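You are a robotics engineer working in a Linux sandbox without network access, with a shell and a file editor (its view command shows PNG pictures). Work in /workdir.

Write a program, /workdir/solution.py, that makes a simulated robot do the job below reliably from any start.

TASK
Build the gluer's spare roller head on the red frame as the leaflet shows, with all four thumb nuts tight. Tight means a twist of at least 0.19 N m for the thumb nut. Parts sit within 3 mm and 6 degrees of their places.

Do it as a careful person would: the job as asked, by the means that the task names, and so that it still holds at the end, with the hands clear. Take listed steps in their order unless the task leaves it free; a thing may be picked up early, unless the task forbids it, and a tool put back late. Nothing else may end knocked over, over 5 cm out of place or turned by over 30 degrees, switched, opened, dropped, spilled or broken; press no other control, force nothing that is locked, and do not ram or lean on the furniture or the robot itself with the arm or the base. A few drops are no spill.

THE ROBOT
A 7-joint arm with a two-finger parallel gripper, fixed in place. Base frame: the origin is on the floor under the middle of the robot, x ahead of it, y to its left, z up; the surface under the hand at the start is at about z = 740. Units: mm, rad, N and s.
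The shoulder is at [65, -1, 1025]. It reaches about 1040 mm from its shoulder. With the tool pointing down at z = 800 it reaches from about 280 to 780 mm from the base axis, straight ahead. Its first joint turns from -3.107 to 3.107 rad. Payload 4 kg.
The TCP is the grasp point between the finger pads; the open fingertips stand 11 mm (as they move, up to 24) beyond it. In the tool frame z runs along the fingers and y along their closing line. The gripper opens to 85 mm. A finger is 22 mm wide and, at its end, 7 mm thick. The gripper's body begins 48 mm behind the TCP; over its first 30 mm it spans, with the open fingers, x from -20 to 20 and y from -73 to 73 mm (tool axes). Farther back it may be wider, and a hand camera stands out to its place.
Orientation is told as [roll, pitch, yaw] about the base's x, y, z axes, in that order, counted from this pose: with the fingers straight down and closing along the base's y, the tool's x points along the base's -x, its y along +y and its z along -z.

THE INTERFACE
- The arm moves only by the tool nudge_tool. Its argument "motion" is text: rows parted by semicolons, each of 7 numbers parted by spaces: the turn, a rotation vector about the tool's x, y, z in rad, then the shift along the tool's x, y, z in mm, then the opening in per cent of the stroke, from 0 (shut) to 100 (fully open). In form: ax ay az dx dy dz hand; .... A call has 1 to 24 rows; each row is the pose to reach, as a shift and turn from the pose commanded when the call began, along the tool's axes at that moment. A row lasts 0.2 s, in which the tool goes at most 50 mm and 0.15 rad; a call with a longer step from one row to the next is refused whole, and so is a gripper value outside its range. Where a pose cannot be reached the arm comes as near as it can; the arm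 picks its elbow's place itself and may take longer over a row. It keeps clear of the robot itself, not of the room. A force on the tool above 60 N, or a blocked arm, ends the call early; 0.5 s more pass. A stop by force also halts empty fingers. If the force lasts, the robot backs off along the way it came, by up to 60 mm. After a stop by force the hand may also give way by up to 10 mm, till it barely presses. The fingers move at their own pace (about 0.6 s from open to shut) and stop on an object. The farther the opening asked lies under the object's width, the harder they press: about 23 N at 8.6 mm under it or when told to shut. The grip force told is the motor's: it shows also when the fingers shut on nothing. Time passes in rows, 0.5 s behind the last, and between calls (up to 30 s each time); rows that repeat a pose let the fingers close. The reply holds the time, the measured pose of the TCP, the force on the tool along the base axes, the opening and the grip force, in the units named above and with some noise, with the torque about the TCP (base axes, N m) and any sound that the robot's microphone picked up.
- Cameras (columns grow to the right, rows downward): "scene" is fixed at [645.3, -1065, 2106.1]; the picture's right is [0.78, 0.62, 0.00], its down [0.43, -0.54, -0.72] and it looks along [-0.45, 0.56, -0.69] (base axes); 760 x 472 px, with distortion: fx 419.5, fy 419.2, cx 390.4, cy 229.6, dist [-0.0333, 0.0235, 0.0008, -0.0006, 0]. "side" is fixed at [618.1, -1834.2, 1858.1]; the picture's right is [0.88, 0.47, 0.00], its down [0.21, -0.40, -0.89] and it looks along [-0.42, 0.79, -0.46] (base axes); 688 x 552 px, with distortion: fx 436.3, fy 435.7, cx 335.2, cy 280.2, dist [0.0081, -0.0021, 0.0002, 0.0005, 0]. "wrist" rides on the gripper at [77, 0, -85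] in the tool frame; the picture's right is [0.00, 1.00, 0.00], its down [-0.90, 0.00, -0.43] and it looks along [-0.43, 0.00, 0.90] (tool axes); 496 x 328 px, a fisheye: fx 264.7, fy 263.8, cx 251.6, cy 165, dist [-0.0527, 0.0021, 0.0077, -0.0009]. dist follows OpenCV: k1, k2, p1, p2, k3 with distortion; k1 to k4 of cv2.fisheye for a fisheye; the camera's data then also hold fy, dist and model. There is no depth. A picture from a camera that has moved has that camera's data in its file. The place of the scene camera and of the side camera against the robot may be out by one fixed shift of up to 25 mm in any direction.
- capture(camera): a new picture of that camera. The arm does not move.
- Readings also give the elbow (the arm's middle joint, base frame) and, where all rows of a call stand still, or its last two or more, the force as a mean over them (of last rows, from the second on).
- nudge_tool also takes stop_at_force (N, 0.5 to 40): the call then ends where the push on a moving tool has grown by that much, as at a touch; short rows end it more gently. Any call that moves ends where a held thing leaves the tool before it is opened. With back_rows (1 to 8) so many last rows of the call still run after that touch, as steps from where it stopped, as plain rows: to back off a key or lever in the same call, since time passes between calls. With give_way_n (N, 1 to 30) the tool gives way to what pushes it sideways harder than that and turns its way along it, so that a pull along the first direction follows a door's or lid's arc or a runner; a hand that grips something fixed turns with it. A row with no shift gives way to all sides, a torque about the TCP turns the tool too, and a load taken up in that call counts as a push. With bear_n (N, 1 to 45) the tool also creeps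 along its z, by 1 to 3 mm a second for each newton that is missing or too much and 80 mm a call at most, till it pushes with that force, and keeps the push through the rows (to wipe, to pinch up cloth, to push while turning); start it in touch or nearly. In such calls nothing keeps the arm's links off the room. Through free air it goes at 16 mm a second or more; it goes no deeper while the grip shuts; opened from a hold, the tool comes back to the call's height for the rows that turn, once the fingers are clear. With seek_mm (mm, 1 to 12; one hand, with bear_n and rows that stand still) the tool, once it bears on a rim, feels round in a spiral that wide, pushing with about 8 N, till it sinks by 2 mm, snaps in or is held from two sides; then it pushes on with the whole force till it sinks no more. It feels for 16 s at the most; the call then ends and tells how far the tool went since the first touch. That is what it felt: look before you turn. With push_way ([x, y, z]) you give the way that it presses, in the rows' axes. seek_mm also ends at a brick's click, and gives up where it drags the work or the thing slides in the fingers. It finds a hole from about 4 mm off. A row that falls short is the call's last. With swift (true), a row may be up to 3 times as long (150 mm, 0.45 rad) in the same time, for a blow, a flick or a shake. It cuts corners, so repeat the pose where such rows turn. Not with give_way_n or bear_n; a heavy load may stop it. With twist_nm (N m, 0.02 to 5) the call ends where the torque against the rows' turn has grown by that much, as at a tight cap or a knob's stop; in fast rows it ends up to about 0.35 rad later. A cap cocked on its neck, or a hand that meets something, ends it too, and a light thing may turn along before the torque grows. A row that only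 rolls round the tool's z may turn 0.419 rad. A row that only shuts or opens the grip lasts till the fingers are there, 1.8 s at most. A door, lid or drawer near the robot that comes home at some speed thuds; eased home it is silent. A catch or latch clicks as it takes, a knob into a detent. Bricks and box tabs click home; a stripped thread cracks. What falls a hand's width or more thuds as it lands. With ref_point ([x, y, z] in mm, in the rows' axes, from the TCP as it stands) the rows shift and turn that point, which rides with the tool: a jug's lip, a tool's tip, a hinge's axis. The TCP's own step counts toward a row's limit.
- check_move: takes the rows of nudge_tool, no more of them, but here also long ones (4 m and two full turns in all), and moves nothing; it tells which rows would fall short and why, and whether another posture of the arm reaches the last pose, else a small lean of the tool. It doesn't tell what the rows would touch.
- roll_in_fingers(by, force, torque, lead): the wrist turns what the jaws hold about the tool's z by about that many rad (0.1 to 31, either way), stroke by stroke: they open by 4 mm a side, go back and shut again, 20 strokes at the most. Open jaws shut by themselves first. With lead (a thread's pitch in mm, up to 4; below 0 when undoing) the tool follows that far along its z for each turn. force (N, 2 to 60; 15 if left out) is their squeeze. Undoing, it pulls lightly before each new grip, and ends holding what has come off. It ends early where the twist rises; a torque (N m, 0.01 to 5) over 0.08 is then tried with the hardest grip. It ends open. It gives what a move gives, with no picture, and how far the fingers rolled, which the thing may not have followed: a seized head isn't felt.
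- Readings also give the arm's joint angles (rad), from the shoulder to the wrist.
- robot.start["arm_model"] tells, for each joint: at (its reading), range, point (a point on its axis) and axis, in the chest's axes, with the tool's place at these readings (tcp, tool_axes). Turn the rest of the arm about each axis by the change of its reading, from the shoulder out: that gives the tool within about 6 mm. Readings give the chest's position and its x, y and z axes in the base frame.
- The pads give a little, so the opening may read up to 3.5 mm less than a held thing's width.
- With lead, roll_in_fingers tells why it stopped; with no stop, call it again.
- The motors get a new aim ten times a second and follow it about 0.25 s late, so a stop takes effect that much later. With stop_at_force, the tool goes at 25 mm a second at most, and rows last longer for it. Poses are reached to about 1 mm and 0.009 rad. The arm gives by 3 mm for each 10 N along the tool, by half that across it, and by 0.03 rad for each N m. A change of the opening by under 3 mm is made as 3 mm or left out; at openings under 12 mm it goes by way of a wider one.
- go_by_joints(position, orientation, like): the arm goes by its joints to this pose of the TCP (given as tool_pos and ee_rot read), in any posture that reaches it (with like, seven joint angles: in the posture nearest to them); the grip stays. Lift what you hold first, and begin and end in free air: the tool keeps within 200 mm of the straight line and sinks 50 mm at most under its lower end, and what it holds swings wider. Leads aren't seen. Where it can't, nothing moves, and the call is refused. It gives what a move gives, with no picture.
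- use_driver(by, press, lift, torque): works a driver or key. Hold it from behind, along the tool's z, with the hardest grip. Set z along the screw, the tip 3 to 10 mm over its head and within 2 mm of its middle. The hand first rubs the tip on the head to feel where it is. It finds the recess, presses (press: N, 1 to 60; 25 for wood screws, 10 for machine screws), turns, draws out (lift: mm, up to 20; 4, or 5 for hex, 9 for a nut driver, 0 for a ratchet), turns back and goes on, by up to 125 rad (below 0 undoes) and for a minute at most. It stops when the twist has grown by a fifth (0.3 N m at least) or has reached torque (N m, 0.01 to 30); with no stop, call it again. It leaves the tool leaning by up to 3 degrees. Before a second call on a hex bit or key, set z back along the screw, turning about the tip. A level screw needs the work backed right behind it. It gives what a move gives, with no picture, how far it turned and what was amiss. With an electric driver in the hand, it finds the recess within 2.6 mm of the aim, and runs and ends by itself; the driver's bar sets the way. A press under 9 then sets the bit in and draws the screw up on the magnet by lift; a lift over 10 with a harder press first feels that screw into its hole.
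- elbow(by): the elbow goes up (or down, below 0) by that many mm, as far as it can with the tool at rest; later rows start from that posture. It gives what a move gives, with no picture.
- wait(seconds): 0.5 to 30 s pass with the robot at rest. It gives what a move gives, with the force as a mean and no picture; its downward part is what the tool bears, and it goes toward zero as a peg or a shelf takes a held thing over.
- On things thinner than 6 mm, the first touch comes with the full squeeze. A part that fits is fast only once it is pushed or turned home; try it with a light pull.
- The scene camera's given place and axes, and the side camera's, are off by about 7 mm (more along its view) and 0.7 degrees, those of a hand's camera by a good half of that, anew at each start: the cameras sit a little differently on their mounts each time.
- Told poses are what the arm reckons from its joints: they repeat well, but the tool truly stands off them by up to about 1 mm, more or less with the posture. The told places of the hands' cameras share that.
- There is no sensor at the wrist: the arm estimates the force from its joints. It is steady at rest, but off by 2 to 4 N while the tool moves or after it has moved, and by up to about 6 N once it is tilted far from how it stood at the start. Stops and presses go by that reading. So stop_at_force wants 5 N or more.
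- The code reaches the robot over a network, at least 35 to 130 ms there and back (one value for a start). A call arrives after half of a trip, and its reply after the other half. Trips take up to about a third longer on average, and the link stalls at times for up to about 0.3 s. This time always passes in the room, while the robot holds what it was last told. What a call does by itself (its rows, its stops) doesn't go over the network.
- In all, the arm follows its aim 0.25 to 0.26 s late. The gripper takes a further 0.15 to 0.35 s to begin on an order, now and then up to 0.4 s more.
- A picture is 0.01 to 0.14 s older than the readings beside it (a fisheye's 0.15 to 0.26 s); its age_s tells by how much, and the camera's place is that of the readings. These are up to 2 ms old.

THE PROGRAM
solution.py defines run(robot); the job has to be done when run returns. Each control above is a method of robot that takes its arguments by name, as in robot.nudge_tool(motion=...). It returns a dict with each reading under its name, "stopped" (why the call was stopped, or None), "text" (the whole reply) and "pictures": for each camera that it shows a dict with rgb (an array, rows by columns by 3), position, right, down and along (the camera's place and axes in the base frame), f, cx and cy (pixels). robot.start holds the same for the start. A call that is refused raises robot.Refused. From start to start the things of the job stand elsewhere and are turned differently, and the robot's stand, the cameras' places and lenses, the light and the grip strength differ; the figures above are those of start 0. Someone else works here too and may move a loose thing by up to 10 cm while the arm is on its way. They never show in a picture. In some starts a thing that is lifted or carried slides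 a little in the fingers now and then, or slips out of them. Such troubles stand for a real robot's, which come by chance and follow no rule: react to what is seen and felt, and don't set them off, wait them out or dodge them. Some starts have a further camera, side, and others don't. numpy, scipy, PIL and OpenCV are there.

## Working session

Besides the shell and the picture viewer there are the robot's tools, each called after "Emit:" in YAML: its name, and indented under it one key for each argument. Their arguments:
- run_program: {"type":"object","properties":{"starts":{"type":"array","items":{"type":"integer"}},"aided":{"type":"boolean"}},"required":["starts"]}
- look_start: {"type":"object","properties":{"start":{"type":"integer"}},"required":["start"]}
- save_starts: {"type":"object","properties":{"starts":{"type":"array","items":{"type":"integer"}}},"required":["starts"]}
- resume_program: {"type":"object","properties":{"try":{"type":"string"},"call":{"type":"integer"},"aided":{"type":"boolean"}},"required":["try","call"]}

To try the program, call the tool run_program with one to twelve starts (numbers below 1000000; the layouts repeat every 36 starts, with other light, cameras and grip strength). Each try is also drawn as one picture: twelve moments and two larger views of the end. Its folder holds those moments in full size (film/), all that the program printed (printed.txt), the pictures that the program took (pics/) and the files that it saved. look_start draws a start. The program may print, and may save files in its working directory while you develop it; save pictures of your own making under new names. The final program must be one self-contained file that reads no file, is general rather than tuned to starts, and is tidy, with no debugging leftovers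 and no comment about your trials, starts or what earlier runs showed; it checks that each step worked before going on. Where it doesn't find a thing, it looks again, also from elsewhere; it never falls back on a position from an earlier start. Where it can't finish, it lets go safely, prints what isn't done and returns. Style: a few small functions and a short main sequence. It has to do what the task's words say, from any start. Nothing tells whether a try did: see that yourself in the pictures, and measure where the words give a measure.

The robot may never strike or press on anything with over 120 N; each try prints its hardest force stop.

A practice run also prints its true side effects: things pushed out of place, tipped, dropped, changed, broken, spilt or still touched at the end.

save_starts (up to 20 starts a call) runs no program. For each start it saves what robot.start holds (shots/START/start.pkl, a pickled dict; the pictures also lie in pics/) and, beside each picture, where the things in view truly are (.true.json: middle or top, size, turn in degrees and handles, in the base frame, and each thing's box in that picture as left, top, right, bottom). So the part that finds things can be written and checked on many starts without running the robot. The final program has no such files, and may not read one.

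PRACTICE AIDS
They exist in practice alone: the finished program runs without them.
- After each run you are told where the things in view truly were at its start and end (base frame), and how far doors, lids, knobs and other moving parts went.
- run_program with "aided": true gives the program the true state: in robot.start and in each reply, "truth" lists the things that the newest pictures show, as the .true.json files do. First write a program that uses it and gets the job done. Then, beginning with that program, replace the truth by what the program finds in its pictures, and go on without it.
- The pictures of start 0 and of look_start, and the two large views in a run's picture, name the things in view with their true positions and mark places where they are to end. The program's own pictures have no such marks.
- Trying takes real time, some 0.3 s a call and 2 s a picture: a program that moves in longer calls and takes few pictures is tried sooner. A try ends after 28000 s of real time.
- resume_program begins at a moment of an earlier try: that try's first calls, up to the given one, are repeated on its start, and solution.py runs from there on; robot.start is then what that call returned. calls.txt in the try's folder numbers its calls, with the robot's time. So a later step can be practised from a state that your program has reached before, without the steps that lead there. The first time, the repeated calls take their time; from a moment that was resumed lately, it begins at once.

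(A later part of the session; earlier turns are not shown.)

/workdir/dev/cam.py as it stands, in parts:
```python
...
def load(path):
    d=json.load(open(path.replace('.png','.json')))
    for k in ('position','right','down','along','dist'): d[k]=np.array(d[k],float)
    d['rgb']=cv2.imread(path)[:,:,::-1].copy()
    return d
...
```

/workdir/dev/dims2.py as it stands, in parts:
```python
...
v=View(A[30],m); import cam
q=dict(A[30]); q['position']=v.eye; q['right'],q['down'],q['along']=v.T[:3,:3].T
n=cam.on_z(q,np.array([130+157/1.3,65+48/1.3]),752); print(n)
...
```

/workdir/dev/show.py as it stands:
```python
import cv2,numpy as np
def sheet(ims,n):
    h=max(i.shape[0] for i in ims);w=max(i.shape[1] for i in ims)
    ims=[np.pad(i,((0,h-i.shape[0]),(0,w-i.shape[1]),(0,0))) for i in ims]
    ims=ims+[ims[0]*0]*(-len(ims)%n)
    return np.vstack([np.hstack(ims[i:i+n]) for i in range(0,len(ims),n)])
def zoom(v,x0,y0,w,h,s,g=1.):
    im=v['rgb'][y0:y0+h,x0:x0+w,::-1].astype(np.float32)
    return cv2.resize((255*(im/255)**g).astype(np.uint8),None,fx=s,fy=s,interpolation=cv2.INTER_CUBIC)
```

View /workdir/pics/a.png

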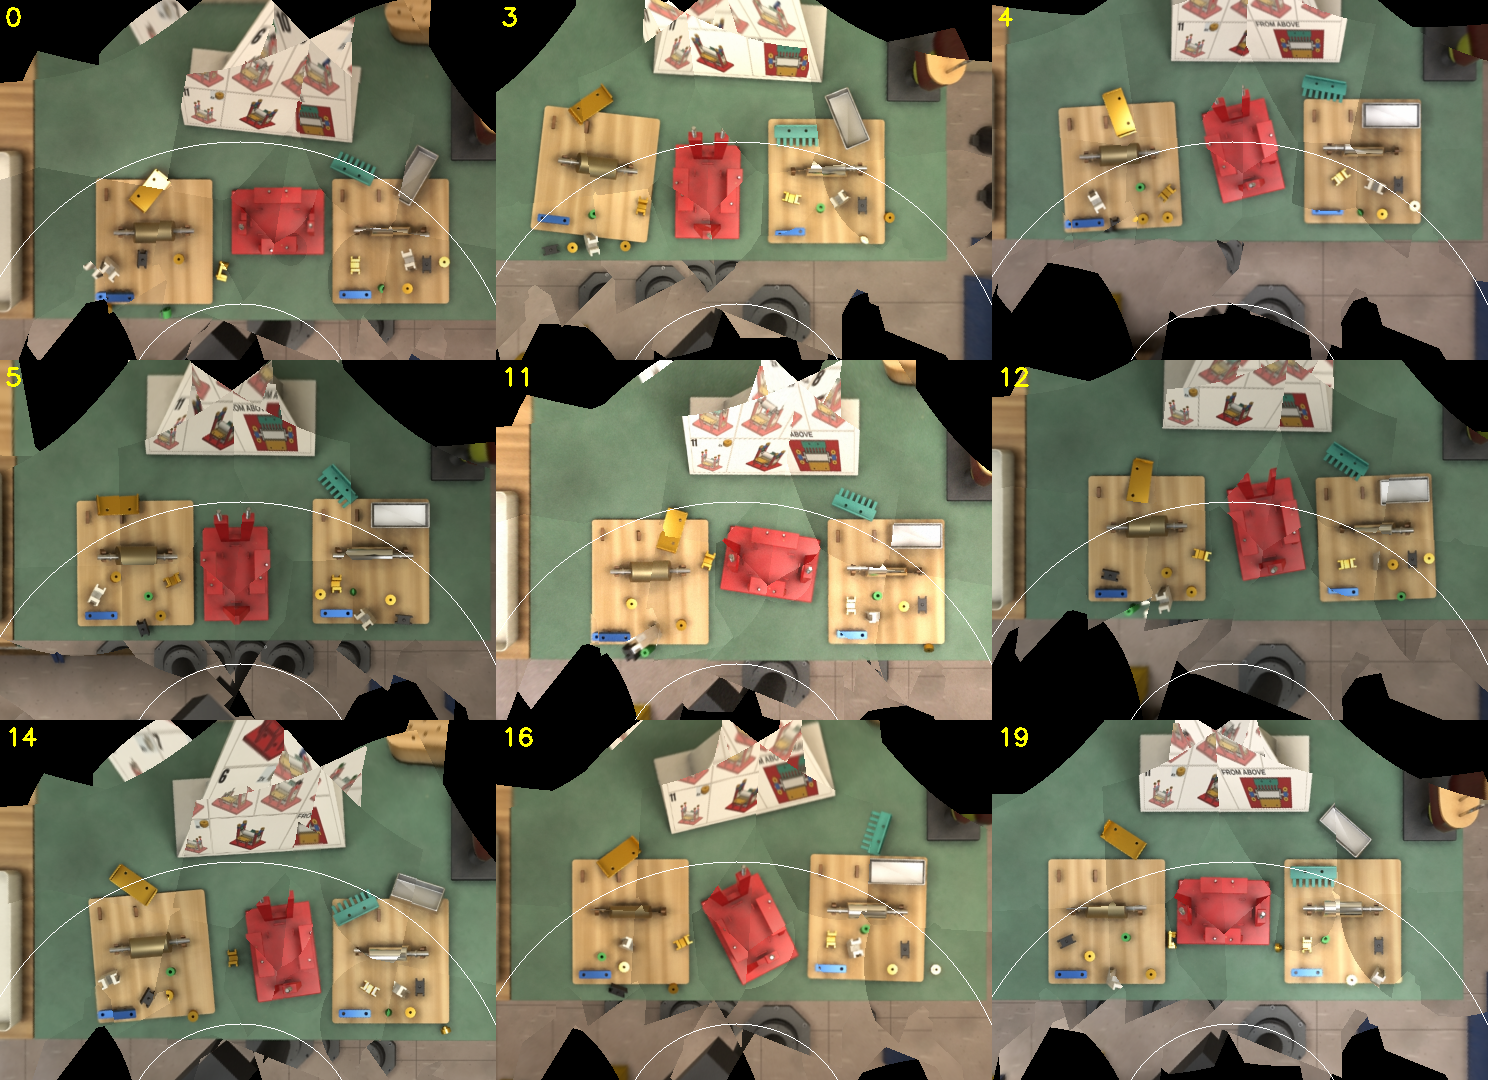

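```bash
mkdir -p /workdir/src && cd /workdir && cat > src/1_model.py <<'E'
"""Builds the gluer's spare roller head on the red frame, in the order of the leaflet.

Models of the parts are fitted to the hand camera's pictures. Lengths are in mm, angles in rad,
and a pose is a 4 x 4 matrix in the base frame.
"""
from dataclasses import dataclass
from functools import lru_cache
from itertools import product

import cv2
import numpy as np
from numpy.linalg import inv, norm
from scipy.spatial.transform import Rotation

X, Y, Z = np.eye(3)
TABLE, BOARD = 740.0, 749.0


class Trouble(Exception):
    """A step did not work out."""


# ---------------------------------------------------------------- geometry

def pose(place=(0, 0, 0), turn=(0, 0, 0)):
    result = np.eye(4)
    result[:3, :3] = cv2.Rodrigues(np.array(turn, float))[0]
    result[:3, 3] = place
    return result


def put_at(T, place):
    return pose(place - T[:3, 3]) @ T


def apply(T, points):
    return np.asarray(points, float) @ T[:3, :3].T + T[:3, 3]


def turn_of(T):
    return Rotation.from_matrix(T[:3, :3]).as_rotvec()


def angle(a, b):
    return np.arctan2(norm(np.cross(a, b)), np.dot(a, b))


def wrap(a):
    return (a + np.pi) % (2 * np.pi) - np.pi


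def around(count):
    return np.arange(count) * 2 * np.pi / count


def spaced(low, high, step):
    """The middles of equal pieces, about a step long, from low to high."""
    count = max(1, round((high - low) / step))
    return low + (np.arange(count) + 0.5) * (high - low) / count


def lattice(*axes):
    return np.stack(np.meshgrid(*axes, indexing='ij'), -1).reshape(-1, len(axes)).astype(float)


def mirrored(box, *axes):
    boxes = [tuple(box)]
    for axis in axes:
        boxes += [tuple(-v if i // 2 == axis else v for i, v in enumerate(b)) for b in boxes]
    return boxes


def on_rod(rod, height, heading, scale=1.0):
    axis, u, v, radius = rod[:4]
    rows = np.broadcast_arrays(height, u + scale * radius * np.cos(heading), v + scale * radius * np.sin(heading))
    return np.roll(np.stack(rows, -1).reshape(-1, 3), axis, 1)


class Shape:
    """Boxes (x0, x1, y0, y1, z0, z1), and rods and holes (axis, u, v, radius, from, to)."""

    def __init__(self, boxes=(), rods=(), holes=(), step=1.5, grain=1.4):
        corners = np.array(boxes, float).reshape(-1, 3, 2)
        self.low, self.high, self.rods, self.step = corners.min(2), corners.max(2), rods, step
        edges = [*self.box_edges(), *self.rims([*rods, *holes])]
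        self.edges, self.tangents = (np.vstack(part) for part in zip(*edges))
        self.skin = np.vstack(list(self.faces(grain)))
        self.middle = (self.skin.min(0) + self.skin.max(0)) / 2
        self.size = np.ptp(self.skin, axis=0)

    def box_edges(self):
        for (low, high), axis in product(zip(self.low, self.high), range(3)):
            points = lattice(*[spaced(low[i], high[i], self.step) if i == axis else (low[i], high[i])
                               for i in range(3)])
            along, u, v = np.roll(np.eye(3), -axis, 0)
            filled = sum(self.contains(points + 0.1 * (i * u + j * v)) for i, j in product((1, -1), repeat=2))
            points = points[filled % 2 == 1]
            yield points, np.tile(along, (len(points), 1))

    def rims(self, rods):
        for rod in rods:
            heading = around(max(12, round(2 * np.pi * rod[3] / self.step)))
            for height in rod[4:]:
                yield on_rod(rod, height, heading), on_rod((rod[0], 0, 0, 1), 0, heading + np.pi / 2)

    def faces(self, grain):
        def span(low, high):
            return np.linspace(low, high, int((high - low) / grain) + 2)
        for (low, high), axis in product(zip(self.low, self.high), range(3)):
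            yield lattice(*[(low[i], high[i]) if i == axis else span(low[i], high[i]) for i in range(3)])
        for rod in self.rods:
            heading = around(int(2 * np.pi * rod[3] / grain) + 4)
            yield on_rod(rod, span(*rod[4:])[:, None], heading)
            for height in rod[4:]:
                yield on_rod(rod, height, heading, span(0, rod[3])[:, None] / rod[3])

    def contains(self, points, margin=0.0):
        inside = ((points[:, None] > self.low - margin) & (points[:, None] < self.high + margin)).all(2).any(1)
        for axis, u, v, radius, low, high in self.rods:
            h, a, b = np.roll(points, -axis, 1).T
            inside |= (np.hypot(a - u, b - v) < radius + margin) & (h > low - margin) & (h < high + margin)
        return inside

    def hides(self, eye, points, shrink=0.15):
        """For each point: does the shape lie between it and the eye?"""
        rays = eye - points + 1e-6
        a = (self.low + shrink - points[:, None]) / rays[:, None]
        b = (self.high - shrink - points[:, None]) / rays[:, None]
        hidden = (np.minimum(a, b).max(2).clip(0) < np.maximum(a, b).min(2).clip(None, 1)).any(1)
        for axis, u, v, radius, low, high in self.rods:
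            (h, p, q), (dh, dp, dq) = np.roll(points, -axis, 1).T - [[0], [u], [v]], np.roll(rays, -axis, 1).T
            square = dp * dp + dq * dq
            nearest = -(p * dp + q * dq) / square
            half = np.sqrt((nearest ** 2 - (p * p + q * q - (radius - shrink) ** 2) / square).clip(0))
            a, b = (low + shrink - h) / dh, (high - shrink - h) / dh
            hidden |= (np.maximum(nearest - half, np.minimum(a, b)).clip(0)
                       < np.minimum(nearest + half, np.maximum(a, b)).clip(None, 1))
        return hidden

    def outline(self, eye, most):
        """Points and tangents of the edges that an eye sees, and the length that each stands for."""
        points, tangents = [self.edges], [self.tangents]
        for rod in self.rods:
            u, v = np.roll(eye, -rod[0])[1:] - rod[1:3]
            grazing = np.arctan2(v, u) + np.array([[1], [-1]]) * np.arccos(min(1, rod[3] / np.hypot(u, v)))
            points.append(on_rod(rod, spaced(*rod[4:], self.step), grazing))
            tangents.append(np.tile(np.eye(3)[rod[0]], (len(points[-1]), 1)))
        points, tangents = np.vstack(points), np.vstack(tangents)
        share = min(1, most / len(points))
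        chosen = np.flatnonzero(np.arange(len(points)) * 0.618034 % 1 < share)
        chosen = chosen[~self.hides(eye, points[chosen])]
        return points[chosen], tangents[chosen], self.step / share


# ---------------------------------------------------------------- the gripper and the parts

def fingertip(width):
    """How far the fingertips stand beyond the TCP."""
    return np.sqrt(57.5 ** 2 - (width / 2 - 5.5) ** 2) - 33


@lru_cache
def gripper(width):
    tip, half = fingertip(width), width / 2
    boxes = mirrored((-11, 11, half, half + 7.5, tip - 38, tip), 1)
    for up in range(6, 48, 7):
        boxes += mirrored((-13, 13, half + 5, half + 13.5 + 0.4 * up, tip - up - 7, tip - up), 1)
    boxes += mirrored((-20, 20, max(half - 5, 9), half + 25, -60, tip - 42), 1)
    boxes += mirrored((-20, 20, half, 63 + width / 7, -100, tip - 48), 1)
    boxes += [(-20, 20, -45, 45, -105, -48), (30, 99, -14, 14, -125, -83), (0, 82, -48, 48, -168, -145)]
    return Shape(boxes, [(2, 0, 0, 39, -146, -90), (2, 0, 0, 47, -230, -146)], step=50, grain=3)


@lru_cache
def fingers(width):
    """What of the gripper can stand in the camera's way."""
    tip, half = fingertip(width), width / 2
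    return Shape(mirrored((-12, 12, half - 0.5, half + 8.5, tip - 38, tip + 1), 1)
                 + mirrored((-10, 10, half, half + 16, tip - 38, tip - 5), 1)
                 + mirrored((-21, 21, half - 1, half + 38, -100, tip - 37), 1)
                 + [(-21, 21, -45, 45, -100, -47)], step=50, grain=5)


def bearing_block(height, notch):
    return Shape([(-10.4, 10.4, -14.5, 14.5, 0, notch)] + mirrored((6.6, 10.4, 14.5, 20.5, 0, height), 0, 1)
                 + mirrored((-10.4, 10.4, 6.4, 14.5, notch, height - 2), 1)
                 + mirrored((-10.4, 10.4, 7.9, 14.5, height - 2, height), 1))


def roller(radius):
    ends = [(6, 55, 100), (6, -100, -55), (8.5, 71, 74), (8.5, -74, -71)]
    return Shape(rods=[(0, 0, 0, *rod) for rod in [(radius, -55, 55), *ends]], step=2)


def uprights(radius, low, high, xs, ys):
    return [(2, x, y, radius, low, high) for x, y in product(xs, ys)]


# Hue (degrees), saturation and brightness ranges, in pictures balanced on the boards' wood.
COLOURS = dict(
    red=(-12, 12, 0.42, 1, 0.15, 9), mat=(68, 150, 0.11, 0.33, 0.15, 9), wood=(28, 41, 0.33, 0.61, 0.4, 9),
    brass=(32, 70, 0.63, 1, 0.2, 9), glare=(40, 90, 0, 0.7, 0.93, 9), green=(100, 140, 0.36, 1, 0.15, 9),
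    teal=(145, 185, 0.3, 1, 0.15, 9), blue=(185, 235, 0.25, 1, 0.3, 9), black=(-60, 65, 0, 0.3, 0, 0.46),
    grey=(-60, 68, 0, 0.3, 0.36, 9), pale=(-60, 300, 0, 0.09, 0.2, 9), olive=(36, 50, 0.25, 0.63, 0.2, 0.72))


@dataclass(eq=False)
class Kind:
    name: str
    shape: Shape
    colours: tuple
    seats: tuple = ()       # where the parts belong, in the frame's axes
    pinches: tuple = ()     # (closing axis, width, middle of the faces that the pads may take)
    round_about: int = -1   # the axis about which any turn leaves it the same
    same_turned: tuple = (2,)  # axes about which half a turn leaves it the same
    entry: float = 0.0      # the height in the frame at which its guides take it
    slide: float = 0.0      # how far it may be left to slide down its guides


def towers(z, ys=(0,)):
    return tuple((x, y, z) for x, y in product((85.2, -85.2), ys))


FRAME = Kind('frame', Shape(
    [(-115, 115, -80, 80, 0, 12.5)]
    + mirrored((79.3, 91, 15.1, 35, 12.5, 139.5), 0, 1) + mirrored((79.3, 91, 17.6, 35, 139.5, 142.5), 0, 1)
    + mirrored((79.3, 91, -15.1, 15.1, 12.5, 40), 0)
    + mirrored((-50, 50, 41.6, 72, 65, 71), 1) + mirrored((39.5, 49.5, 52, 70, 12.5, 65), 0, 1)
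    + mirrored((67, 70, -14.5, 14.5, 12.5, 20.4), 0) + mirrored((37, 53, 30.1, 33.1, 12.5, 20.4), 0, 1),
    uprights(3, 142.5, 166, (85.2, -85.2), (26, -26))
    + uprights(2.5, 71, 80.4, (32, -32), (-63.2,)) + uprights(2.5, 71, 80.4, (20, -20), (63.2,)),
    step=2), ('red',), same_turned=())
TROUGH = Kind('glue trough', Shape(
    [(-66, 66, -29, 29, 0, 2)] + mirrored((-66, 66, 27, 29, 2, 27), 1) + mirrored((64, 66, -27, 27, 2, 27), 0),
    step=2), ('grey', 'pale'), ((0, 0, 12.5),))
SHORT = Kind('short bearing block', bearing_block(22, 7), ('brass', 'glare'), towers(40))
RIBBED = Kind('ribbed glue roller', roller(23.4), ('olive',), ((0, 0, 53),), round_about=0)
COMB = Kind('stripper comb', Shape(
    [(-55, 55, -5, 25, 0, 3), (-55, 55, 21.5, 25, 3, 15)]
    + [(x - 3.75, x + 3.75, -25, -5, 0, 3) for x in range(-45, 46, 15)],
    holes=uprights(3.4, 0, 3, (20, -20), (12,)), step=2), ('teal',), ((0, 51.2, 71),), same_turned=())
PLATE = Kind('feed plate', Shape(
    [(-55, 55, -25, 25, 0, 3)] + mirrored((52, 55, -25, 25, 3, 15), 0),
    holes=uprights(3.5, 0, 3, (32, -32), (-12,)), step=2), ('brass', 'glare'), ((0, -51.2, 71),), same_turned=())
TALL = Kind('tall bearing block', bearing_block(48, 32), ('grey', 'pale'), towers(62))
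CHROME = Kind('chrome roller', roller(18), ('grey', 'pale'), ((0, 0, 100),), round_about=0)
KEEPER = Kind('keeper block', Shape(
    [(-10.4, 10.4, -14.5, 14.5, 0, 14)] + mirrored((6.6, 10.4, 14.5, 20.5, 0, 14), 0, 1),
    [(2, 0, 0, 3.4, 14, 20)]), ('black', 'pale'), towers(110))
BUFFER = Kind('green buffer', Shape(rods=[(2, 0, 0, 10, 0, 18)], holes=[(2, 0, 0, 3.8, 0, 18)]),
              ('green',), towers(124), round_about=2, same_turned=(0,))
BAR = Kind('bridge bar', Shape([(-9, 9, -37, 37, 0, 10)], holes=uprights(3.7, 0, 10, (0,), (26, -26))),
           ('blue',), towers(142.5), same_turned=(0, 1, 2))
NUT = Kind('thumb nut', Shape(rods=[(2, 0, 0, 12.2, 5, 15), (2, 0, 0, 6, 0, 5)], holes=[(2, 0, 0, 2.8, 0, 15)]),
           ('brass', 'glare'), towers(152.5, (26, -26)), round_about=2, same_turned=())
LEAFLET = (TROUGH, SHORT, RIBBED, COMB, PLATE, TALL, CHROME, KEEPER, BUFFER, BAR, NUT)
E
cat > src/2_vision.py <<'E'


# ---------------------------------------------------------------- pictures

CAMERA = pose((77, 0, -85), (0, -0.446, 0)) @ pose(turn=Z * np.pi / 2)
FREE = np.array([30, 30, 30, 1, 1, 1])  # how loosely a fit is tied to the pose it starts from
UPRIGHT = np.array([30, 30, 1, 0.002, 0.002, 1])


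def to_hsv(rgb):
    hsv = cv2.cvtColor(rgb.astype(np.float32) / 255, cv2.COLOR_RGB2HSV)
    hsv[..., 0] = (hsv[..., 0] + 60) % 360 - 60
    return hsv


def within(hsv, ranges):
    return ((hsv >= ranges[::2]) & (hsv <= ranges[1::2])).all(-1)


def white_balance(picture):
    """The gains that give the boards their usual colour."""
    wood = picture['rgb'][within(to_hsv(picture['rgb']), (27, 42, 0.3, 0.6, 0.42, 1))]
    return np.array([190, 150, 100]) / np.median(wood, 0) if len(wood) > 2000 else np.ones(3)


def edge_maps(image):
    """How much of an edge lies at or next to each pixel, for eight directions."""
    image = cv2.GaussianBlur(image, (0, 0), 0.7)
    du, dv = (cv2.Sobel(image, cv2.CV_32F, *order) / 8 for order in ((1, 0), (0, 1)))
    uu, uv, vv = (du * du).sum(2), (du * dv).sum(2), (dv * dv).sum(2)
    maps = (((uu - vv) * np.cos(a) + 2 * uv * np.sin(a)) / (uu + vv + 50) for a in around(8))
    return [cv2.GaussianBlur(m.clip(0).astype(np.float32) ** 2, (0, 0), 1) for m in maps]


class View:
    """A picture of the hand camera, whose error of mounting is `mount`."""

    def __init__(self, picture, width, gains, mount):
        self.lens, self.fingers = picture, fingers(round(width))
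        told = pose(picture['position'])
        told[:3, :3] = Rotation.from_matrix(np.array([picture[k] for k in ('right', 'down', 'along')]).T).as_matrix()
        self.tool = told @ inv(CAMERA)
        self.remount(mount)
        self.image = cv2.GaussianBlur(picture['rgb'].astype(np.float32), (0, 0), 0.5)
        self.hsv = to_hsv(cv2.GaussianBlur(self.image, (0, 0), 0.6) * gains)
        self.edges, self.masks = edge_maps(self.image), {}

    def remount(self, mount):
        self.camera = self.tool @ CAMERA @ mount
        self.eye = self.camera[:3, 3]

    def mask(self, colours):
        if colours not in self.masks:
            self.masks[colours] = np.any([within(self.hsv, COLOURS[c]) for c in colours], 0).astype(np.float32)
        return self.masks[colours]

    def project(self, points):
        x, y, z = np.moveaxis((points - self.eye) @ self.camera[:3, :3], -1, 0)
        off, lens = np.hypot(x, y) + 1e-9, self.lens
        theta = np.arctan2(off, z).clip(0, 1.4)
        scale = theta * np.polyval([*lens['dist'][::-1], 1], theta ** 2) / off
        return np.stack([lens['cx'] + lens['f'] * x * scale, lens['cy'] + lens['fy'] * y * scale], -1)

    def sees(self, points, others=()):
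        uv, size = self.project(points), np.array(self.image.shape[1::-1])
        seen = ((uv > 4) & (uv < size - 5)).all(1) & (norm(uv - size / 2, axis=1) < 262)
        for shape, T in [(self.fingers, self.tool), *others]:
            back = inv(T)
            seen[seen] = ~shape.hides(apply(back, self.eye), apply(back, points[seen]), 0)
        return seen

    def outline(self, shape, T, others=(), most=3000):
        """The visible edge points: place, pixel, normal, pixels per mm of shift, length in pixels."""
        points, tangents, step = shape.outline(apply(inv(T), self.eye), most)
        points, tangents = apply(T, points), tangents @ T[:3, :3].T
        seen = self.sees(points, others)
        points, tangents = points[seen], tangents[seen]
        uv = self.project(points)
        slope = (self.project(points[:, None] + 0.1 * np.eye(3)) - uv[:, None]) * 10
        along = np.einsum('ni,nij->nj', tangents, slope)
        length = norm(along, axis=1) + 1e-9
        return points, uv, along[:, ::-1] * [-1, 1] / length[:, None], slope, length * step

    def nearest_edges(self, uv, normal, reach):
        """How far along each normal the nearest edge lies, and how clear it is (0 to 1)."""
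        steps = np.arange(-round(2 * reach) - 2, round(2 * reach) + 3) / 2
        line = uv[:, None] + steps[:, None] * normal[:, None]
        left, middle, right = (sample(self.image, line + k * (normal[:, None, ::-1] * [1, -1])) for k in (-1, 0, 1))
        profile = (left + middle + right) / 3
        rise = norm(profile[:, 2:] - profile[:, :-2], axis=2)
        a, b, c, steps = rise[:, :-2], rise[:, 1:-1], rise[:, 2:], steps[2:-2]
        peaks = ((b >= a) & (b > c)) * b / (b + 12) * np.exp(-1.4 * (steps / reach) ** 2)
        rows, best = np.arange(len(uv)), peaks.argmax(1)
        a, b, c = a[rows, best], b[rows, best], c[rows, best]
        offset = steps[best] + 0.25 * ((a - c) / np.minimum(a - 2 * b + c, -1e-6)).clip(-1, 1)
        slant = norm(left - right, axis=2)[rows, best + 2] / 2
        return offset, (peaks[rows, best] > 0) * ((b - 2 - 1.5 * slant) / 12).clip(0, 1)

    def covered(self, things, margin=3):
        """The pixels that things (shape, pose) take up, with some to spare."""
        mask = np.zeros(self.image.shape[:2], np.uint8)
        for shape, T in things:
            u, v = self.project(apply(T, shape.skin[::3])).round().astype(int).T
            inside = (u >= 0) & (v >= 0) & (u < mask.shape[1]) & (v < mask.shape[0])
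            mask[v[inside], u[inside]] = 1
        return cv2.dilate(mask, disc(margin))


def disc(radius):
    return cv2.getStructuringElement(cv2.MORPH_ELLIPSE, (2 * radius + 1,) * 2)


def sample(image, uv):
    uv = uv.astype(np.float32)
    return cv2.remap(image, uv[..., 0], uv[..., 1], cv2.INTER_LINEAR, borderMode=cv2.BORDER_REPLICATE)


def edge_terms(view, shape, T, others, reach):
    """Edge points, their pixels per mm across the edge, their misses in pixels and their weights."""
    points, uv, normal, slope, length = view.outline(shape, T, others)
    if not len(points):
        return points, points, length, length
    miss, clear = view.nearest_edges(uv, normal, reach)
    return points, np.einsum('nij,nj->ni', slope, normal), miss, clear * np.minimum(length / 2, 1)


def solve(rows, miss, weight, reach, offset, spread):
    """The robust least-squares step, for unknowns that stand `offset` from where they are expected."""
    step, tie = np.zeros(len(spread)), 1 / np.asarray(spread, float) ** 2
    for _ in range(5):
        w = weight / (1 + ((miss - rows @ step) / (0.3 * reach)) ** 2) ** 1.5
        step = np.linalg.solve(rows.T @ (rows * w[:, None]) + np.diag(tie), rows.T @ (w * miss) - tie * offset)
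    return step


def motion_rows(points, across, T):
    return np.c_[across, np.cross(points - T[:3, 3], across)].reshape(-1, 2, 3) @ T[:3, :3]


def fit(shape, T, views, spread=FREE, others=(), reaches=(4, 3, 2.5, 2, 1.5, 1.5), axes=np.eye(4), prior=None):
    """Moves a shape until its edges lie on those in the views; `spread` counts along `axes`."""
    start = put_at(axes, apply(T if prior is None else prior, shape.middle))
    held = inv(start) @ (T if prior is None else prior)
    anchor = T @ inv(held)
    for reach in reaches:
        terms = [edge_terms(view, shape, anchor @ held, others, reach) for view in views]
        points, across, miss, weight = (np.concatenate(part) for part in zip(*terms))
        moved = inv(start) @ anchor
        step = solve(motion_rows(points, across, anchor).reshape(-1, 6), miss, weight, reach,
                     np.r_[moved[:3, 3], turn_of(moved)], spread)
        anchor = anchor @ pose(step[:3], step[3:])
    return anchor @ held


def calibrate(frame, views):
    """Fits the frame's pose and the camera's error of mounting together."""
    mount = np.eye(4)
    for reach in (10, 8, 6, 5, 4, 3, 2.5, 2, 1.5, 1.5):
        rows, misses, weights = [], [], []
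        for view in views:
            view.remount(mount)
            points, across, miss, weight = edge_terms(view, FRAME.shape, frame, (), reach)
            rows.append(np.c_[motion_rows(points, across, frame), -motion_rows(points, across, view.camera)])
            misses.append(miss)
            weights.append(weight)
        rows = np.vstack(rows)
        step = solve(np.c_[rows[:, :, :3].reshape(-1, 6), rows[:, :, 3:].reshape(-1, 6)], np.concatenate(misses),
                     np.concatenate(weights), reach, 0, [9, 9, 1e-3, 1e-5, 1e-5, 0.1, 5, 5, 5, 0.02, 0.02, 0.02])
        frame, mount = frame @ pose(step[:3], step[3:6]), mount @ pose(step[6:9], step[9:])
    for view in views:
        view.remount(mount)
    return frame, mount


def inner_points(shape):
    return shape.skin[np.arange(40) * 7919 % len(shape.skin)] * 0.85 + shape.middle * 0.15


def quality(kind, T, views, others=()):
    """The share of the edges that the views bear out, the share of the right colour, and the edge length seen."""
    found, total, colour = 0.0, 1e-9, [[0.0]]
    for view in views:
        _, uv, normal, _, length = view.outline(kind.shape, T, others)
        if len(uv):
            miss, clear = view.nearest_edges(uv, normal, 1.5)
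            found, total = found + length @ (clear * np.exp(-(miss / 0.9) ** 2)), total + length.sum()
        inner = apply(T, inner_points(kind.shape))
        colour.append(sample(view.mask(kind.colours), view.project(inner)[None])[0][view.sees(inner, others)])
    return found / total, np.concatenate(colour).mean(), total


def search(kind, views, poses, shifts, others=(), keep=6):
    """The most promising of the poses, each moved by the best of the shifts."""
    scores, inner = np.zeros((len(poses), len(shifts))), inner_points(kind.shape)
    counts = np.full(len(poses), 30.0)
    for view in views:
        maps = np.array([*view.edges, 0.5 * view.mask(kind.colours)])
        centre = apply(poses[0], kind.shape.middle)
        drift = view.project(centre + shifts) - view.project(centre)
        for i, T in enumerate(poses):
            _, uv, normal, slope, _ = view.outline(kind.shape, T, others, 220)
            bins = np.round(np.arctan2(normal[:, 1], normal[:, 0]) * 8 / np.pi).astype(int) % 8
            fill = view.project(apply(T, inner))[:len(uv) // 2]
            pixels = np.concatenate([uv + np.tensordot(shifts, slope, (1, 1)), fill + drift[:, None]], 1)
            u, v = (pixels + 0.5).astype(int).transpose(2, 0, 1)
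            scores[i] += maps[np.r_[bins, np.full(len(fill), 8)], v.clip(0, maps.shape[1] - 1),
                              u.clip(0, maps.shape[2] - 1)].sum(1)
            counts[i] += len(uv)
    order = np.argsort(-scores.max(1) / counts)[:keep]
    return [pose(shifts[scores[i].argmax()]) @ poses[i] for i in order]
E
cat > dev/lib.py <<'E'
import glob,pickle,time,os,sys
sys.path.insert(0,'/workdir/dev')
for f in sorted(glob.glob('/workdir/src/[1-9]*.py')): exec(compile(open(f).read(),f,'exec'))
from show import sheet
def draw(v,things,sc=1.,box=None,others=()):
    im=np.ascontiguousarray(v.lens['rgb'][:,:,::-1]); x0=y0=0
    U=[v.outline(s,T,others)[1] for s,T in things]
    if box:
        c=v.project(apply(things[0][1],things[0][0].middle)); x0,y0=np.clip(c-box,0,[496-2*box,328-2*box]).astype(int); im=im[y0:y0+2*box,x0:x0+2*box]
    im=cv2.resize(im,None,fx=sc,fy=sc,interpolation=cv2.INTER_CUBIC)
    for uv in U:
        for q in ((uv-[x0,y0]+.5)*sc-.5): cv2.circle(im,tuple(int(x) for x in q*8),5 if sc<2 else 7,(255,255,0),-1,cv2.LINE_AA,3)
    return im
def survey_views(s,mount=np.eye(4)):
    A=pickle.load(open(f'/workdir/runs/007_start{s}/views.pkl','rb')); g=white_balance(A[0])
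    return A,[View(p,p['width'],g,mount) for p in A[:13]]
STARTS=(0,1,3,4,5,11,12,14,15,16,17,19)
E
cat > dev/t1.py <<'E'
from lib import *
MO=pickle.load(open('dev/mounts.pkl','rb')); out={}
for s in STARTS:
    t0=time.time(); A,V=survey_views(s); t1=time.time()
    T0=MO[s][0]; c=T0[:3,3]+[12,-15,0]
    H=search(FRAME,V[:1],[pose(c,Z*a) for a in around(72)],lattice(np.arange(-30,31,3),np.arange(-30,31,3),[0]),keep=4); t2=time.time()
    R=[fit(FRAME.shape,T,V[:1],UPRIGHT*[1,1,9,1,1,1],reaches=(5,4,3,2)) for T in H]
    T=max(R,key=lambda T:quality(FRAME,T,V[:1])[0]); T[2,3]=740; T=pose(T[:3,3],Z*np.arctan2(T[1,0],T[0,0]))
    T,m=calibrate(T,V[:5]); t3=time.time()
    print(s,(inv(T0)@T)[:3,3].round(1),np.degrees(turn_of(inv(T0)@T)).round(1),m[:3,3].round(1),MO[s][1][:3].round(1),[np.round(quality(FRAME,T@pose(turn=Z*a),V[1:5]),3)[:2] for a in (0,np.pi)],np.diff([t0,t1,t2,t3]).round(1))
E
cd /workdir && python dev/t1.py
```

```text
0 [-0.  0.  0.] [ 0.   0.  -0.4] [-0.8 -0.5  3.2] [-0.8  0.2  3.6] [array([0.535, 0.993]), array([0.505, 0.993])] [0.3 0.2 1. ]
1 [ 0.1 -0.   0. ] [-0.   0.   0.1] [-1.5 -0.3  0. ] [-1.  -0.3  0.3] [array([0.535, 0.986]), array([0.506, 0.988])] [0.3 0.2 1. ]
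3 [-0.1  0.1  0. ] [-0.  0.  0.] [2.5 3.  0.8] [3.1 3.  1.3] [array([0.587, 0.994]), array([0.55 , 0.994])] [0.2 0.2 1. ]
4 [ 0.2 -0.1 -0. ] [-0.  0.  0.] [-2.3  3.5 -7.3] [-1.6  3.6 -6.8] [array([0.574, 0.994]), array([0.54 , 0.988])] [0.2 0.2 1. ]
5 [ 0.2 -0.  -0. ] [-0.  0. -0.] [3.5 2.  7.1] [3.4 1.7 7.9] [array([0.575, 0.988]), array([0.541, 0.988])] [0.2 0.2 1. ]
11 [-0.1 -0.1  0. ] [0.  0.  0.1] [-1.  -0.5 -0.2] [-0.7 -0.4  0.2] [array([0.576, 0.988]), array([0.542, 0.994])] [0.2 0.2 1. ]
12 [-0.2  0.1  0. ] [ 0.  -0.   0.2] [0.1 2.5 6.8] [0.7 2.4 7.1] [array([0.576, 0.988]), array([0.543, 0.994])] [0.2 0.2 1. ]
14 [-0.3  0.1  0. ] [-0.  -0.   0.6] [-3.8 -1.1 -1. ] [-3.  -1.3 -0.5] [array([0.603, 0.989]), array([0.575, 0.994])] [0.2 0.2 1. ]
15 [ 0.1 -0.  -0. ] [-0.  0.  0.] [-2.3  0.1  6.5] [-1.7 -0.1  7.1] [array([0.576, 0.988]), array([0.539, 0.988])] [0.2 0.2 1. ]
16 [-0.  0.  0.] [-0. -0. -0.] [ 0.1  1.9 -8.8] [ 0.3  2.  -8.3] [array([0.562, 0.994]), array([0.537, 0.988])] [0.2 0.2 1. ]
17 [ 0.1 -0.   0. ] [-0.  0.  0.] [ 1.2 -0.3 -0.3] [ 1.9 -0.5  0.2] [array([0.606, 0.994]), array([0.57 , 0.988])] [0.2 0.2 1. ]
19 [-0.1 -0.   0. ] [ 0. -0.  0.] [-0.3  2.9 -1.1] [-0.1  2.8 -0.7] [array([0.604, 0.988]), array([0.569, 0.994])] [0.2 0.2 1. ]
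```

```bash
cd /workdir && cat > dev/t2.py <<'E'
from lib import *
MO=pickle.load(open('dev/mounts.pkl','rb')); out={}
def cal(frame, views,reaches,mount=np.eye(4)):
    for reach in reaches:
        rows, misses, weights = [], [], []
        for view in views:
            view.remount(mount)
            points, across, miss, weight = edge_terms(view, FRAME.shape, frame, (), reach)
            rows.append(np.c_[motion_rows(points, across, frame), -motion_rows(points, across, view.camera)])
            misses.append(miss); weights.append(weight)
        rows = np.vstack(rows)
        step = solve(np.c_[rows[:, :, :3].reshape(-1, 6), rows[:, :, 3:].reshape(-1, 6)], np.concatenate(misses),
                     np.concatenate(weights), reach, 0, [9, 9, 1e-3, 1e-5, 1e-5, 0.1, 5, 5, 5, 0.02, 0.02, 0.02])
        frame, mount = frame @ pose(step[:3], step[3:6]), mount @ pose(step[6:9], step[9:])
    return frame,mount
def show(T,m): 
    tcp=apply(CAMERA@m@inv(CAMERA),[0,0,20])-[0,0,20]
    return f'{T[:2,3].round(1)} {np.degrees(turn_of(T)[2]):.2f} m {m[:3,3].round(1)} {np.degrees(turn_of(m)).round(2)} tcp {tcp.round(2)}'
for s in (0,4,14,16):
    A,V=survey_views(s); T0=MO[s][0]
    T,m=cal(T0,V[:5],(10,8,6,5,4,3,2.5,2,1.5,1.5)); print(s,show(T,m))
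    T,m=cal(T,V[:5],(2,)*6+(1.5,)*6,m); print(s,show(T,m))
    T,m=cal(T,V,(2,)*6+(1.5,)*6,m); print(s,show(T,m))
    print('  per view',[ (inv(T)@fit(FRAME.shape,T,[v],UPRIGHT*[1,1,9,1,1,1],reaches=(2,2,1.5,1.5)))[:3,3].round(1).tolist() for v in V[:6]+V[12:]])
E
python dev/t2.py
```

```text
0 [480.3 291.5] -45.65 m [-0.8 -0.5  3.2] [-0.12 -0.    0.43] tcp [-1.12 -0.95  2.92]
0 [480.3 291.5] -45.65 m [-0.8 -0.5  3.2] [-0.11 -0.01  0.42] tcp [-1.15 -0.95  2.92]
0 [480.3 291.5] -45.22 m [-0.7  0.1  3.7] [ 0.02 -0.01 -0.  ] tcp [-1.63 -0.73  3.29]
  per view [[-0.5, -0.1, -1.0], [-0.2, -0.2, -0.8], [0.3, 0.1, -0.6], [-0.2, 0.1, 0.2], [0.9, 0.3, -0.2], [0.6, 0.4, 0.2], [-0.8, 1.0, -1.3]]
4 [559.3 464.4] -121.60 m [-2.3  3.5 -7.3] [ 0.14  0.55 -0.25] tcp [ 0.26 -0.96 -7.87]
4 [559.3 464.4] -121.60 m [-2.3  3.5 -7.3] [ 0.14  0.55 -0.25] tcp [ 0.25 -0.96 -7.87]
4 [559.4 464.5] -121.63 m [-1.8  3.6 -6.7] [ 0.17  0.45 -0.18] tcp [-0.05 -0.75 -7.39]
  per view [[-1.1, -0.2, -2.0], [-0.0, -0.2, -0.6], [0.1, -0.1, -0.4], [0.5, -0.1, -0.6], [0.2, 0.0, -0.4], [-0.2, 1.0, -0.5], [-0.6, -0.7, -1.0]]
14 [472.5 264.9] 53.31 m [-3.8 -1.1 -1. ] [-0.07  0.01 -0.88] tcp [ 1.28 -3.43 -0.57]
14 [472.5 264.9] 53.31 m [-3.8 -1.1 -1. ] [-0.07  0.01 -0.88] tcp [ 1.28 -3.43 -0.57]
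14 [472.7 265.1] 52.81 m [-3.  -1.3 -0.4] [-0.13 -0.16 -0.4 ] tcp [ 1.1  -3.19 -0.03]
  per view [[0.4, 0.0, -1.0], [0.4, 0.5, -0.3], [-0.1, 0.0, -0.6], [-0.2, 0.0, -0.4], [-0.3, -0.2, -0.4], [0.7, -0.8, -0.4], [1.7, 1.2, -1.5]]
16 [460.9 357.1] 71.82 m [ 0.1  1.9 -8.8] [ 0.13  0.2  -0.31] tcp [ 2.28  0.63 -8.62]
16 [460.9 357.1] 71.82 m [ 0.1  1.9 -8.8] [ 0.12  0.2  -0.31] tcp [ 2.29  0.64 -8.62]
16 [460.9 357.1] 71.82 m [ 0.4  1.8 -8.4] [ 0.12  0.11 -0.3 ] tcp [ 2.19  0.8  -8.19]
  per view [[0.8, 0.4, -1.3], [0.1, 0.2, -0.2], [-0.1, -0.2, -0.8], [0.2, 0.3, -0.1], [-0.1, -0.3, -0.4], [-0.0, -1.1, -0.5], [1.6, 0.9, -1.4]]
```

```bash
cd /workdir && sed -i 's/\[9, 9, 1e-3, 1e-5, 1e-5, 0.1, 5, 5, 5, 0.02, 0.02, 0.02\]/[9, 9, 1, 1e-5, 1e-5, 0.1, 5, 5, 5, 0.02, 0.02, 0.02]/' src/2_vision.py && cat > dev/t3.py <<'E'
from lib import *
MO=pickle.load(open('dev/mounts.pkl','rb')); out={}
for s in STARTS:
    A,V=survey_views(s); T0=MO[s][0]
    T,m=calibrate(T0,V); print(s,T[:3,3].round(2),m[:3,3].round(1),(apply(CAMERA@m@inv(CAMERA),[0,0,20])-[0,0,20]).round(2))
    out[s]=(T,m)
pickle.dump(out,open('dev/cal.pkl','wb'))
# nut dimensions from tipped nuts
import scipy.optimize as so
def nut(d): return Shape(rods=[(2,0,0,d[0],d[1],d[2]),(2,0,0,d[3],0,d[1])],holes=[(2,0,0,d[4],0,d[2])],step=1)
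S=[]
for s,c in ((19,(486.9,269,752)),(14,(620.2,-168.4,752)),(16,(712.6,-35.7,748)),(11,(641,-95.7,750))):
    A,V=survey_views(s,out[s][1]); c=np.array(c)
    V=sorted([v for v in V if v.sees(c[None],[(FRAME.shape,out[s][0])])[0]],key=lambda v:norm(v.eye-c))[:5]
    P=[pose(c,Z*a)@pose(turn=Y*t)@pose(-NUT.shape.middle) for t in np.arange(0,7)*np.pi/6 for a in around(max(1,round(14*np.sin(t))))]
    t0=time.time(); H=search(NUT,V,P,lattice(np.arange(-8,9,2),np.arange(-8,9,2),[-4,0,4]),keep=8)
    R=[fit(NUT.shape,T,V,reaches=(3,2,2,1.5)) for T in H]; Q=[quality(NUT,T,V) for T in R]
    print(s,time.time()-t0,[(round(np.degrees(angle(T[:3,2],Z))),round(q[0],2),round(q[2])) for T,q in zip(R,Q)])
    T=R[np.argmax([q[0] for q in Q])]
    best=[]
    for d in product((11.5,12,12.5),(4,5,6),(14,15,16),(5.5,6.2,7),(2.8,)):
        k=Kind('',nut(d),NUT.colours); U=fit(k.shape,T,V[:3],reaches=(2,1.5,1.2)); best.append((round(quality(k,U,V[:3])[0],3),d,round(apply(U,k.shape.skin)[:,2].min(),1)))
    print(sorted(best)[::-1][:4])
    S+=[draw(v,[(NUT.shape,T)],6,20) for v in (V+V)[:5]]
cv2.imwrite('pics/a.png',sheet(S,5))
E
python dev/t3.py
```

```text
0 [480.25 291.37 741.91] [-0.7  0.1  1.7] [-0.9  -0.7   1.49]
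1 [500.22 317.25 742.25] [-1.1  0.  -1.9] [ 0.29 -0.5  -2.09]
3 [416.64 462.06 740.05] [3.1 3.  1.2] [-3.34  4.21 -0.3 ]
4 [559.39 464.45 740.15] [-1.9  3.6 -6.9] [-0.   -0.77 -7.53]
5 [420.33 380.52 739.39] [3.4 1.7 8.4] [-4.87  3.61  7.07]
11 [506.31 328.61 742.96] [-0.6  0.1 -2.6] [ 0.74 -0.29 -2.67]
12 [567.25 391.42 740.34] [0.6 2.5 6.8] [-5.91  0.12  4.56]
14 [472.44 264.91 742.45] [-3.2 -1.  -2.8] [ 1.79 -3.33 -2.3 ]
15 [449.07 387.99 739.32] [-1.6 -0.2  7.8] [-3.79 -1.06  6.72]
16 [460.8  356.88 741.7 ] [  0.3   2.1 -10. ] [ 2.63  0.71 -9.76]
17 [423.08 430.48 740.68] [ 1.9 -0.4 -0.4] [ 0.08  2.2  -0.55]
19 [451.42 426.24 740.2 ] [ 0.   2.8 -0.8] [-2.4   0.83 -2.1 ]
19 0.466794490814209 [(36, np.float64(0.4), 485), (39, np.float64(0.39), 478), (32, np.float64(0.38), 493), (21, np.float64(0.31), 494), (4, np.float64(0.33), 513), (58, np.float64(0.36), 477), (44, np.float64(0.31), 480), (175, np.float64(0.28), 737)]
[(np.float64(0.396), (12.5, 6, 16, 7, 2.8), np.float64(734.3)), (np.float64(0.386), (12.5, 5, 15, 7, 2.8), np.float64(735.1)), (np.float64(0.386), (12.5, 5, 15, 6.2, 2.8), np.float64(735.6)), (np.float64(0.386), (12.5, 5, 15, 5.5, 2.8), np.float64(735.7))]
14 0.36956334114074707 [(50, np.float64(0.33), 329), (44, np.float64(0.34), 329), (8, np.float64(0.37), 329), (29, np.float64(0.35), 336), (66, np.float64(0.33), 322), (59, np.float64(0.36), 322), (93, np.float64(0.29), 324), (84, np.float64(0.45), 316)]
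[(np.float64(0.493), (12, 4, 14, 5.5, 2.8), np.float64(741.1)), (np.float64(0.491), (12, 4, 14, 6.2, 2.8), np.float64(741.1)), (np.float64(0.485), (12, 4, 14, 7, 2.8), np.float64(741.1)), (np.float64(0.472), (12.5, 4, 14, 5.5, 2.8), np.float64(739.8))]
16 0.3825955390930176 [(5, np.float64(0.75), 318), (12, np.float64(0.73), 316), (7, np.float64(0.74), 318), (39, np.float64(0.56), 320), (6, np.float64(0.74), 318), (56, np.float64(0.56), 317), (60, np.float64(0.56), 311), (8, np.float64(0.74), 319)]
[(np.float64(0.801), (12, 5, 15, 7, 2.8), np.float64(739.4)), (np.float64(0.801), (12, 5, 15, 6.2, 2.8), np.float64(739.5)), (np.float64(0.801), (12, 5, 15, 5.5, 2.8), np.float64(739.6)), (np.float64(0.801), (12, 4, 14, 7, 2.8), np.float64(740.4))]
11 0.3741016387939453 [(19, np.float64(0.35), 342), (52, np.float64(0.26), 350), (44, np.float64(0.36), 345), (42, np.float64(0.48), 340), (37, np.float64(0.33), 344), (50, np.float64(0.63), 336), (63, np.float64(0.32), 346), (16, np.float64(0.38), 337)]
[(np.float64(0.673), (11.5, 5, 15, 6.2, 2.8), np.float64(746.1)), (np.float64(0.672), (11.5, 5, 15, 7, 2.8), np.float64(746.0)), (np.float64(0.67), (12, 5, 15, 7, 2.8), np.float64(745.1)), (np.float64(0.666), (11.5, 6, 16, 5.5, 2.8), np.float64(746.0))]
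```

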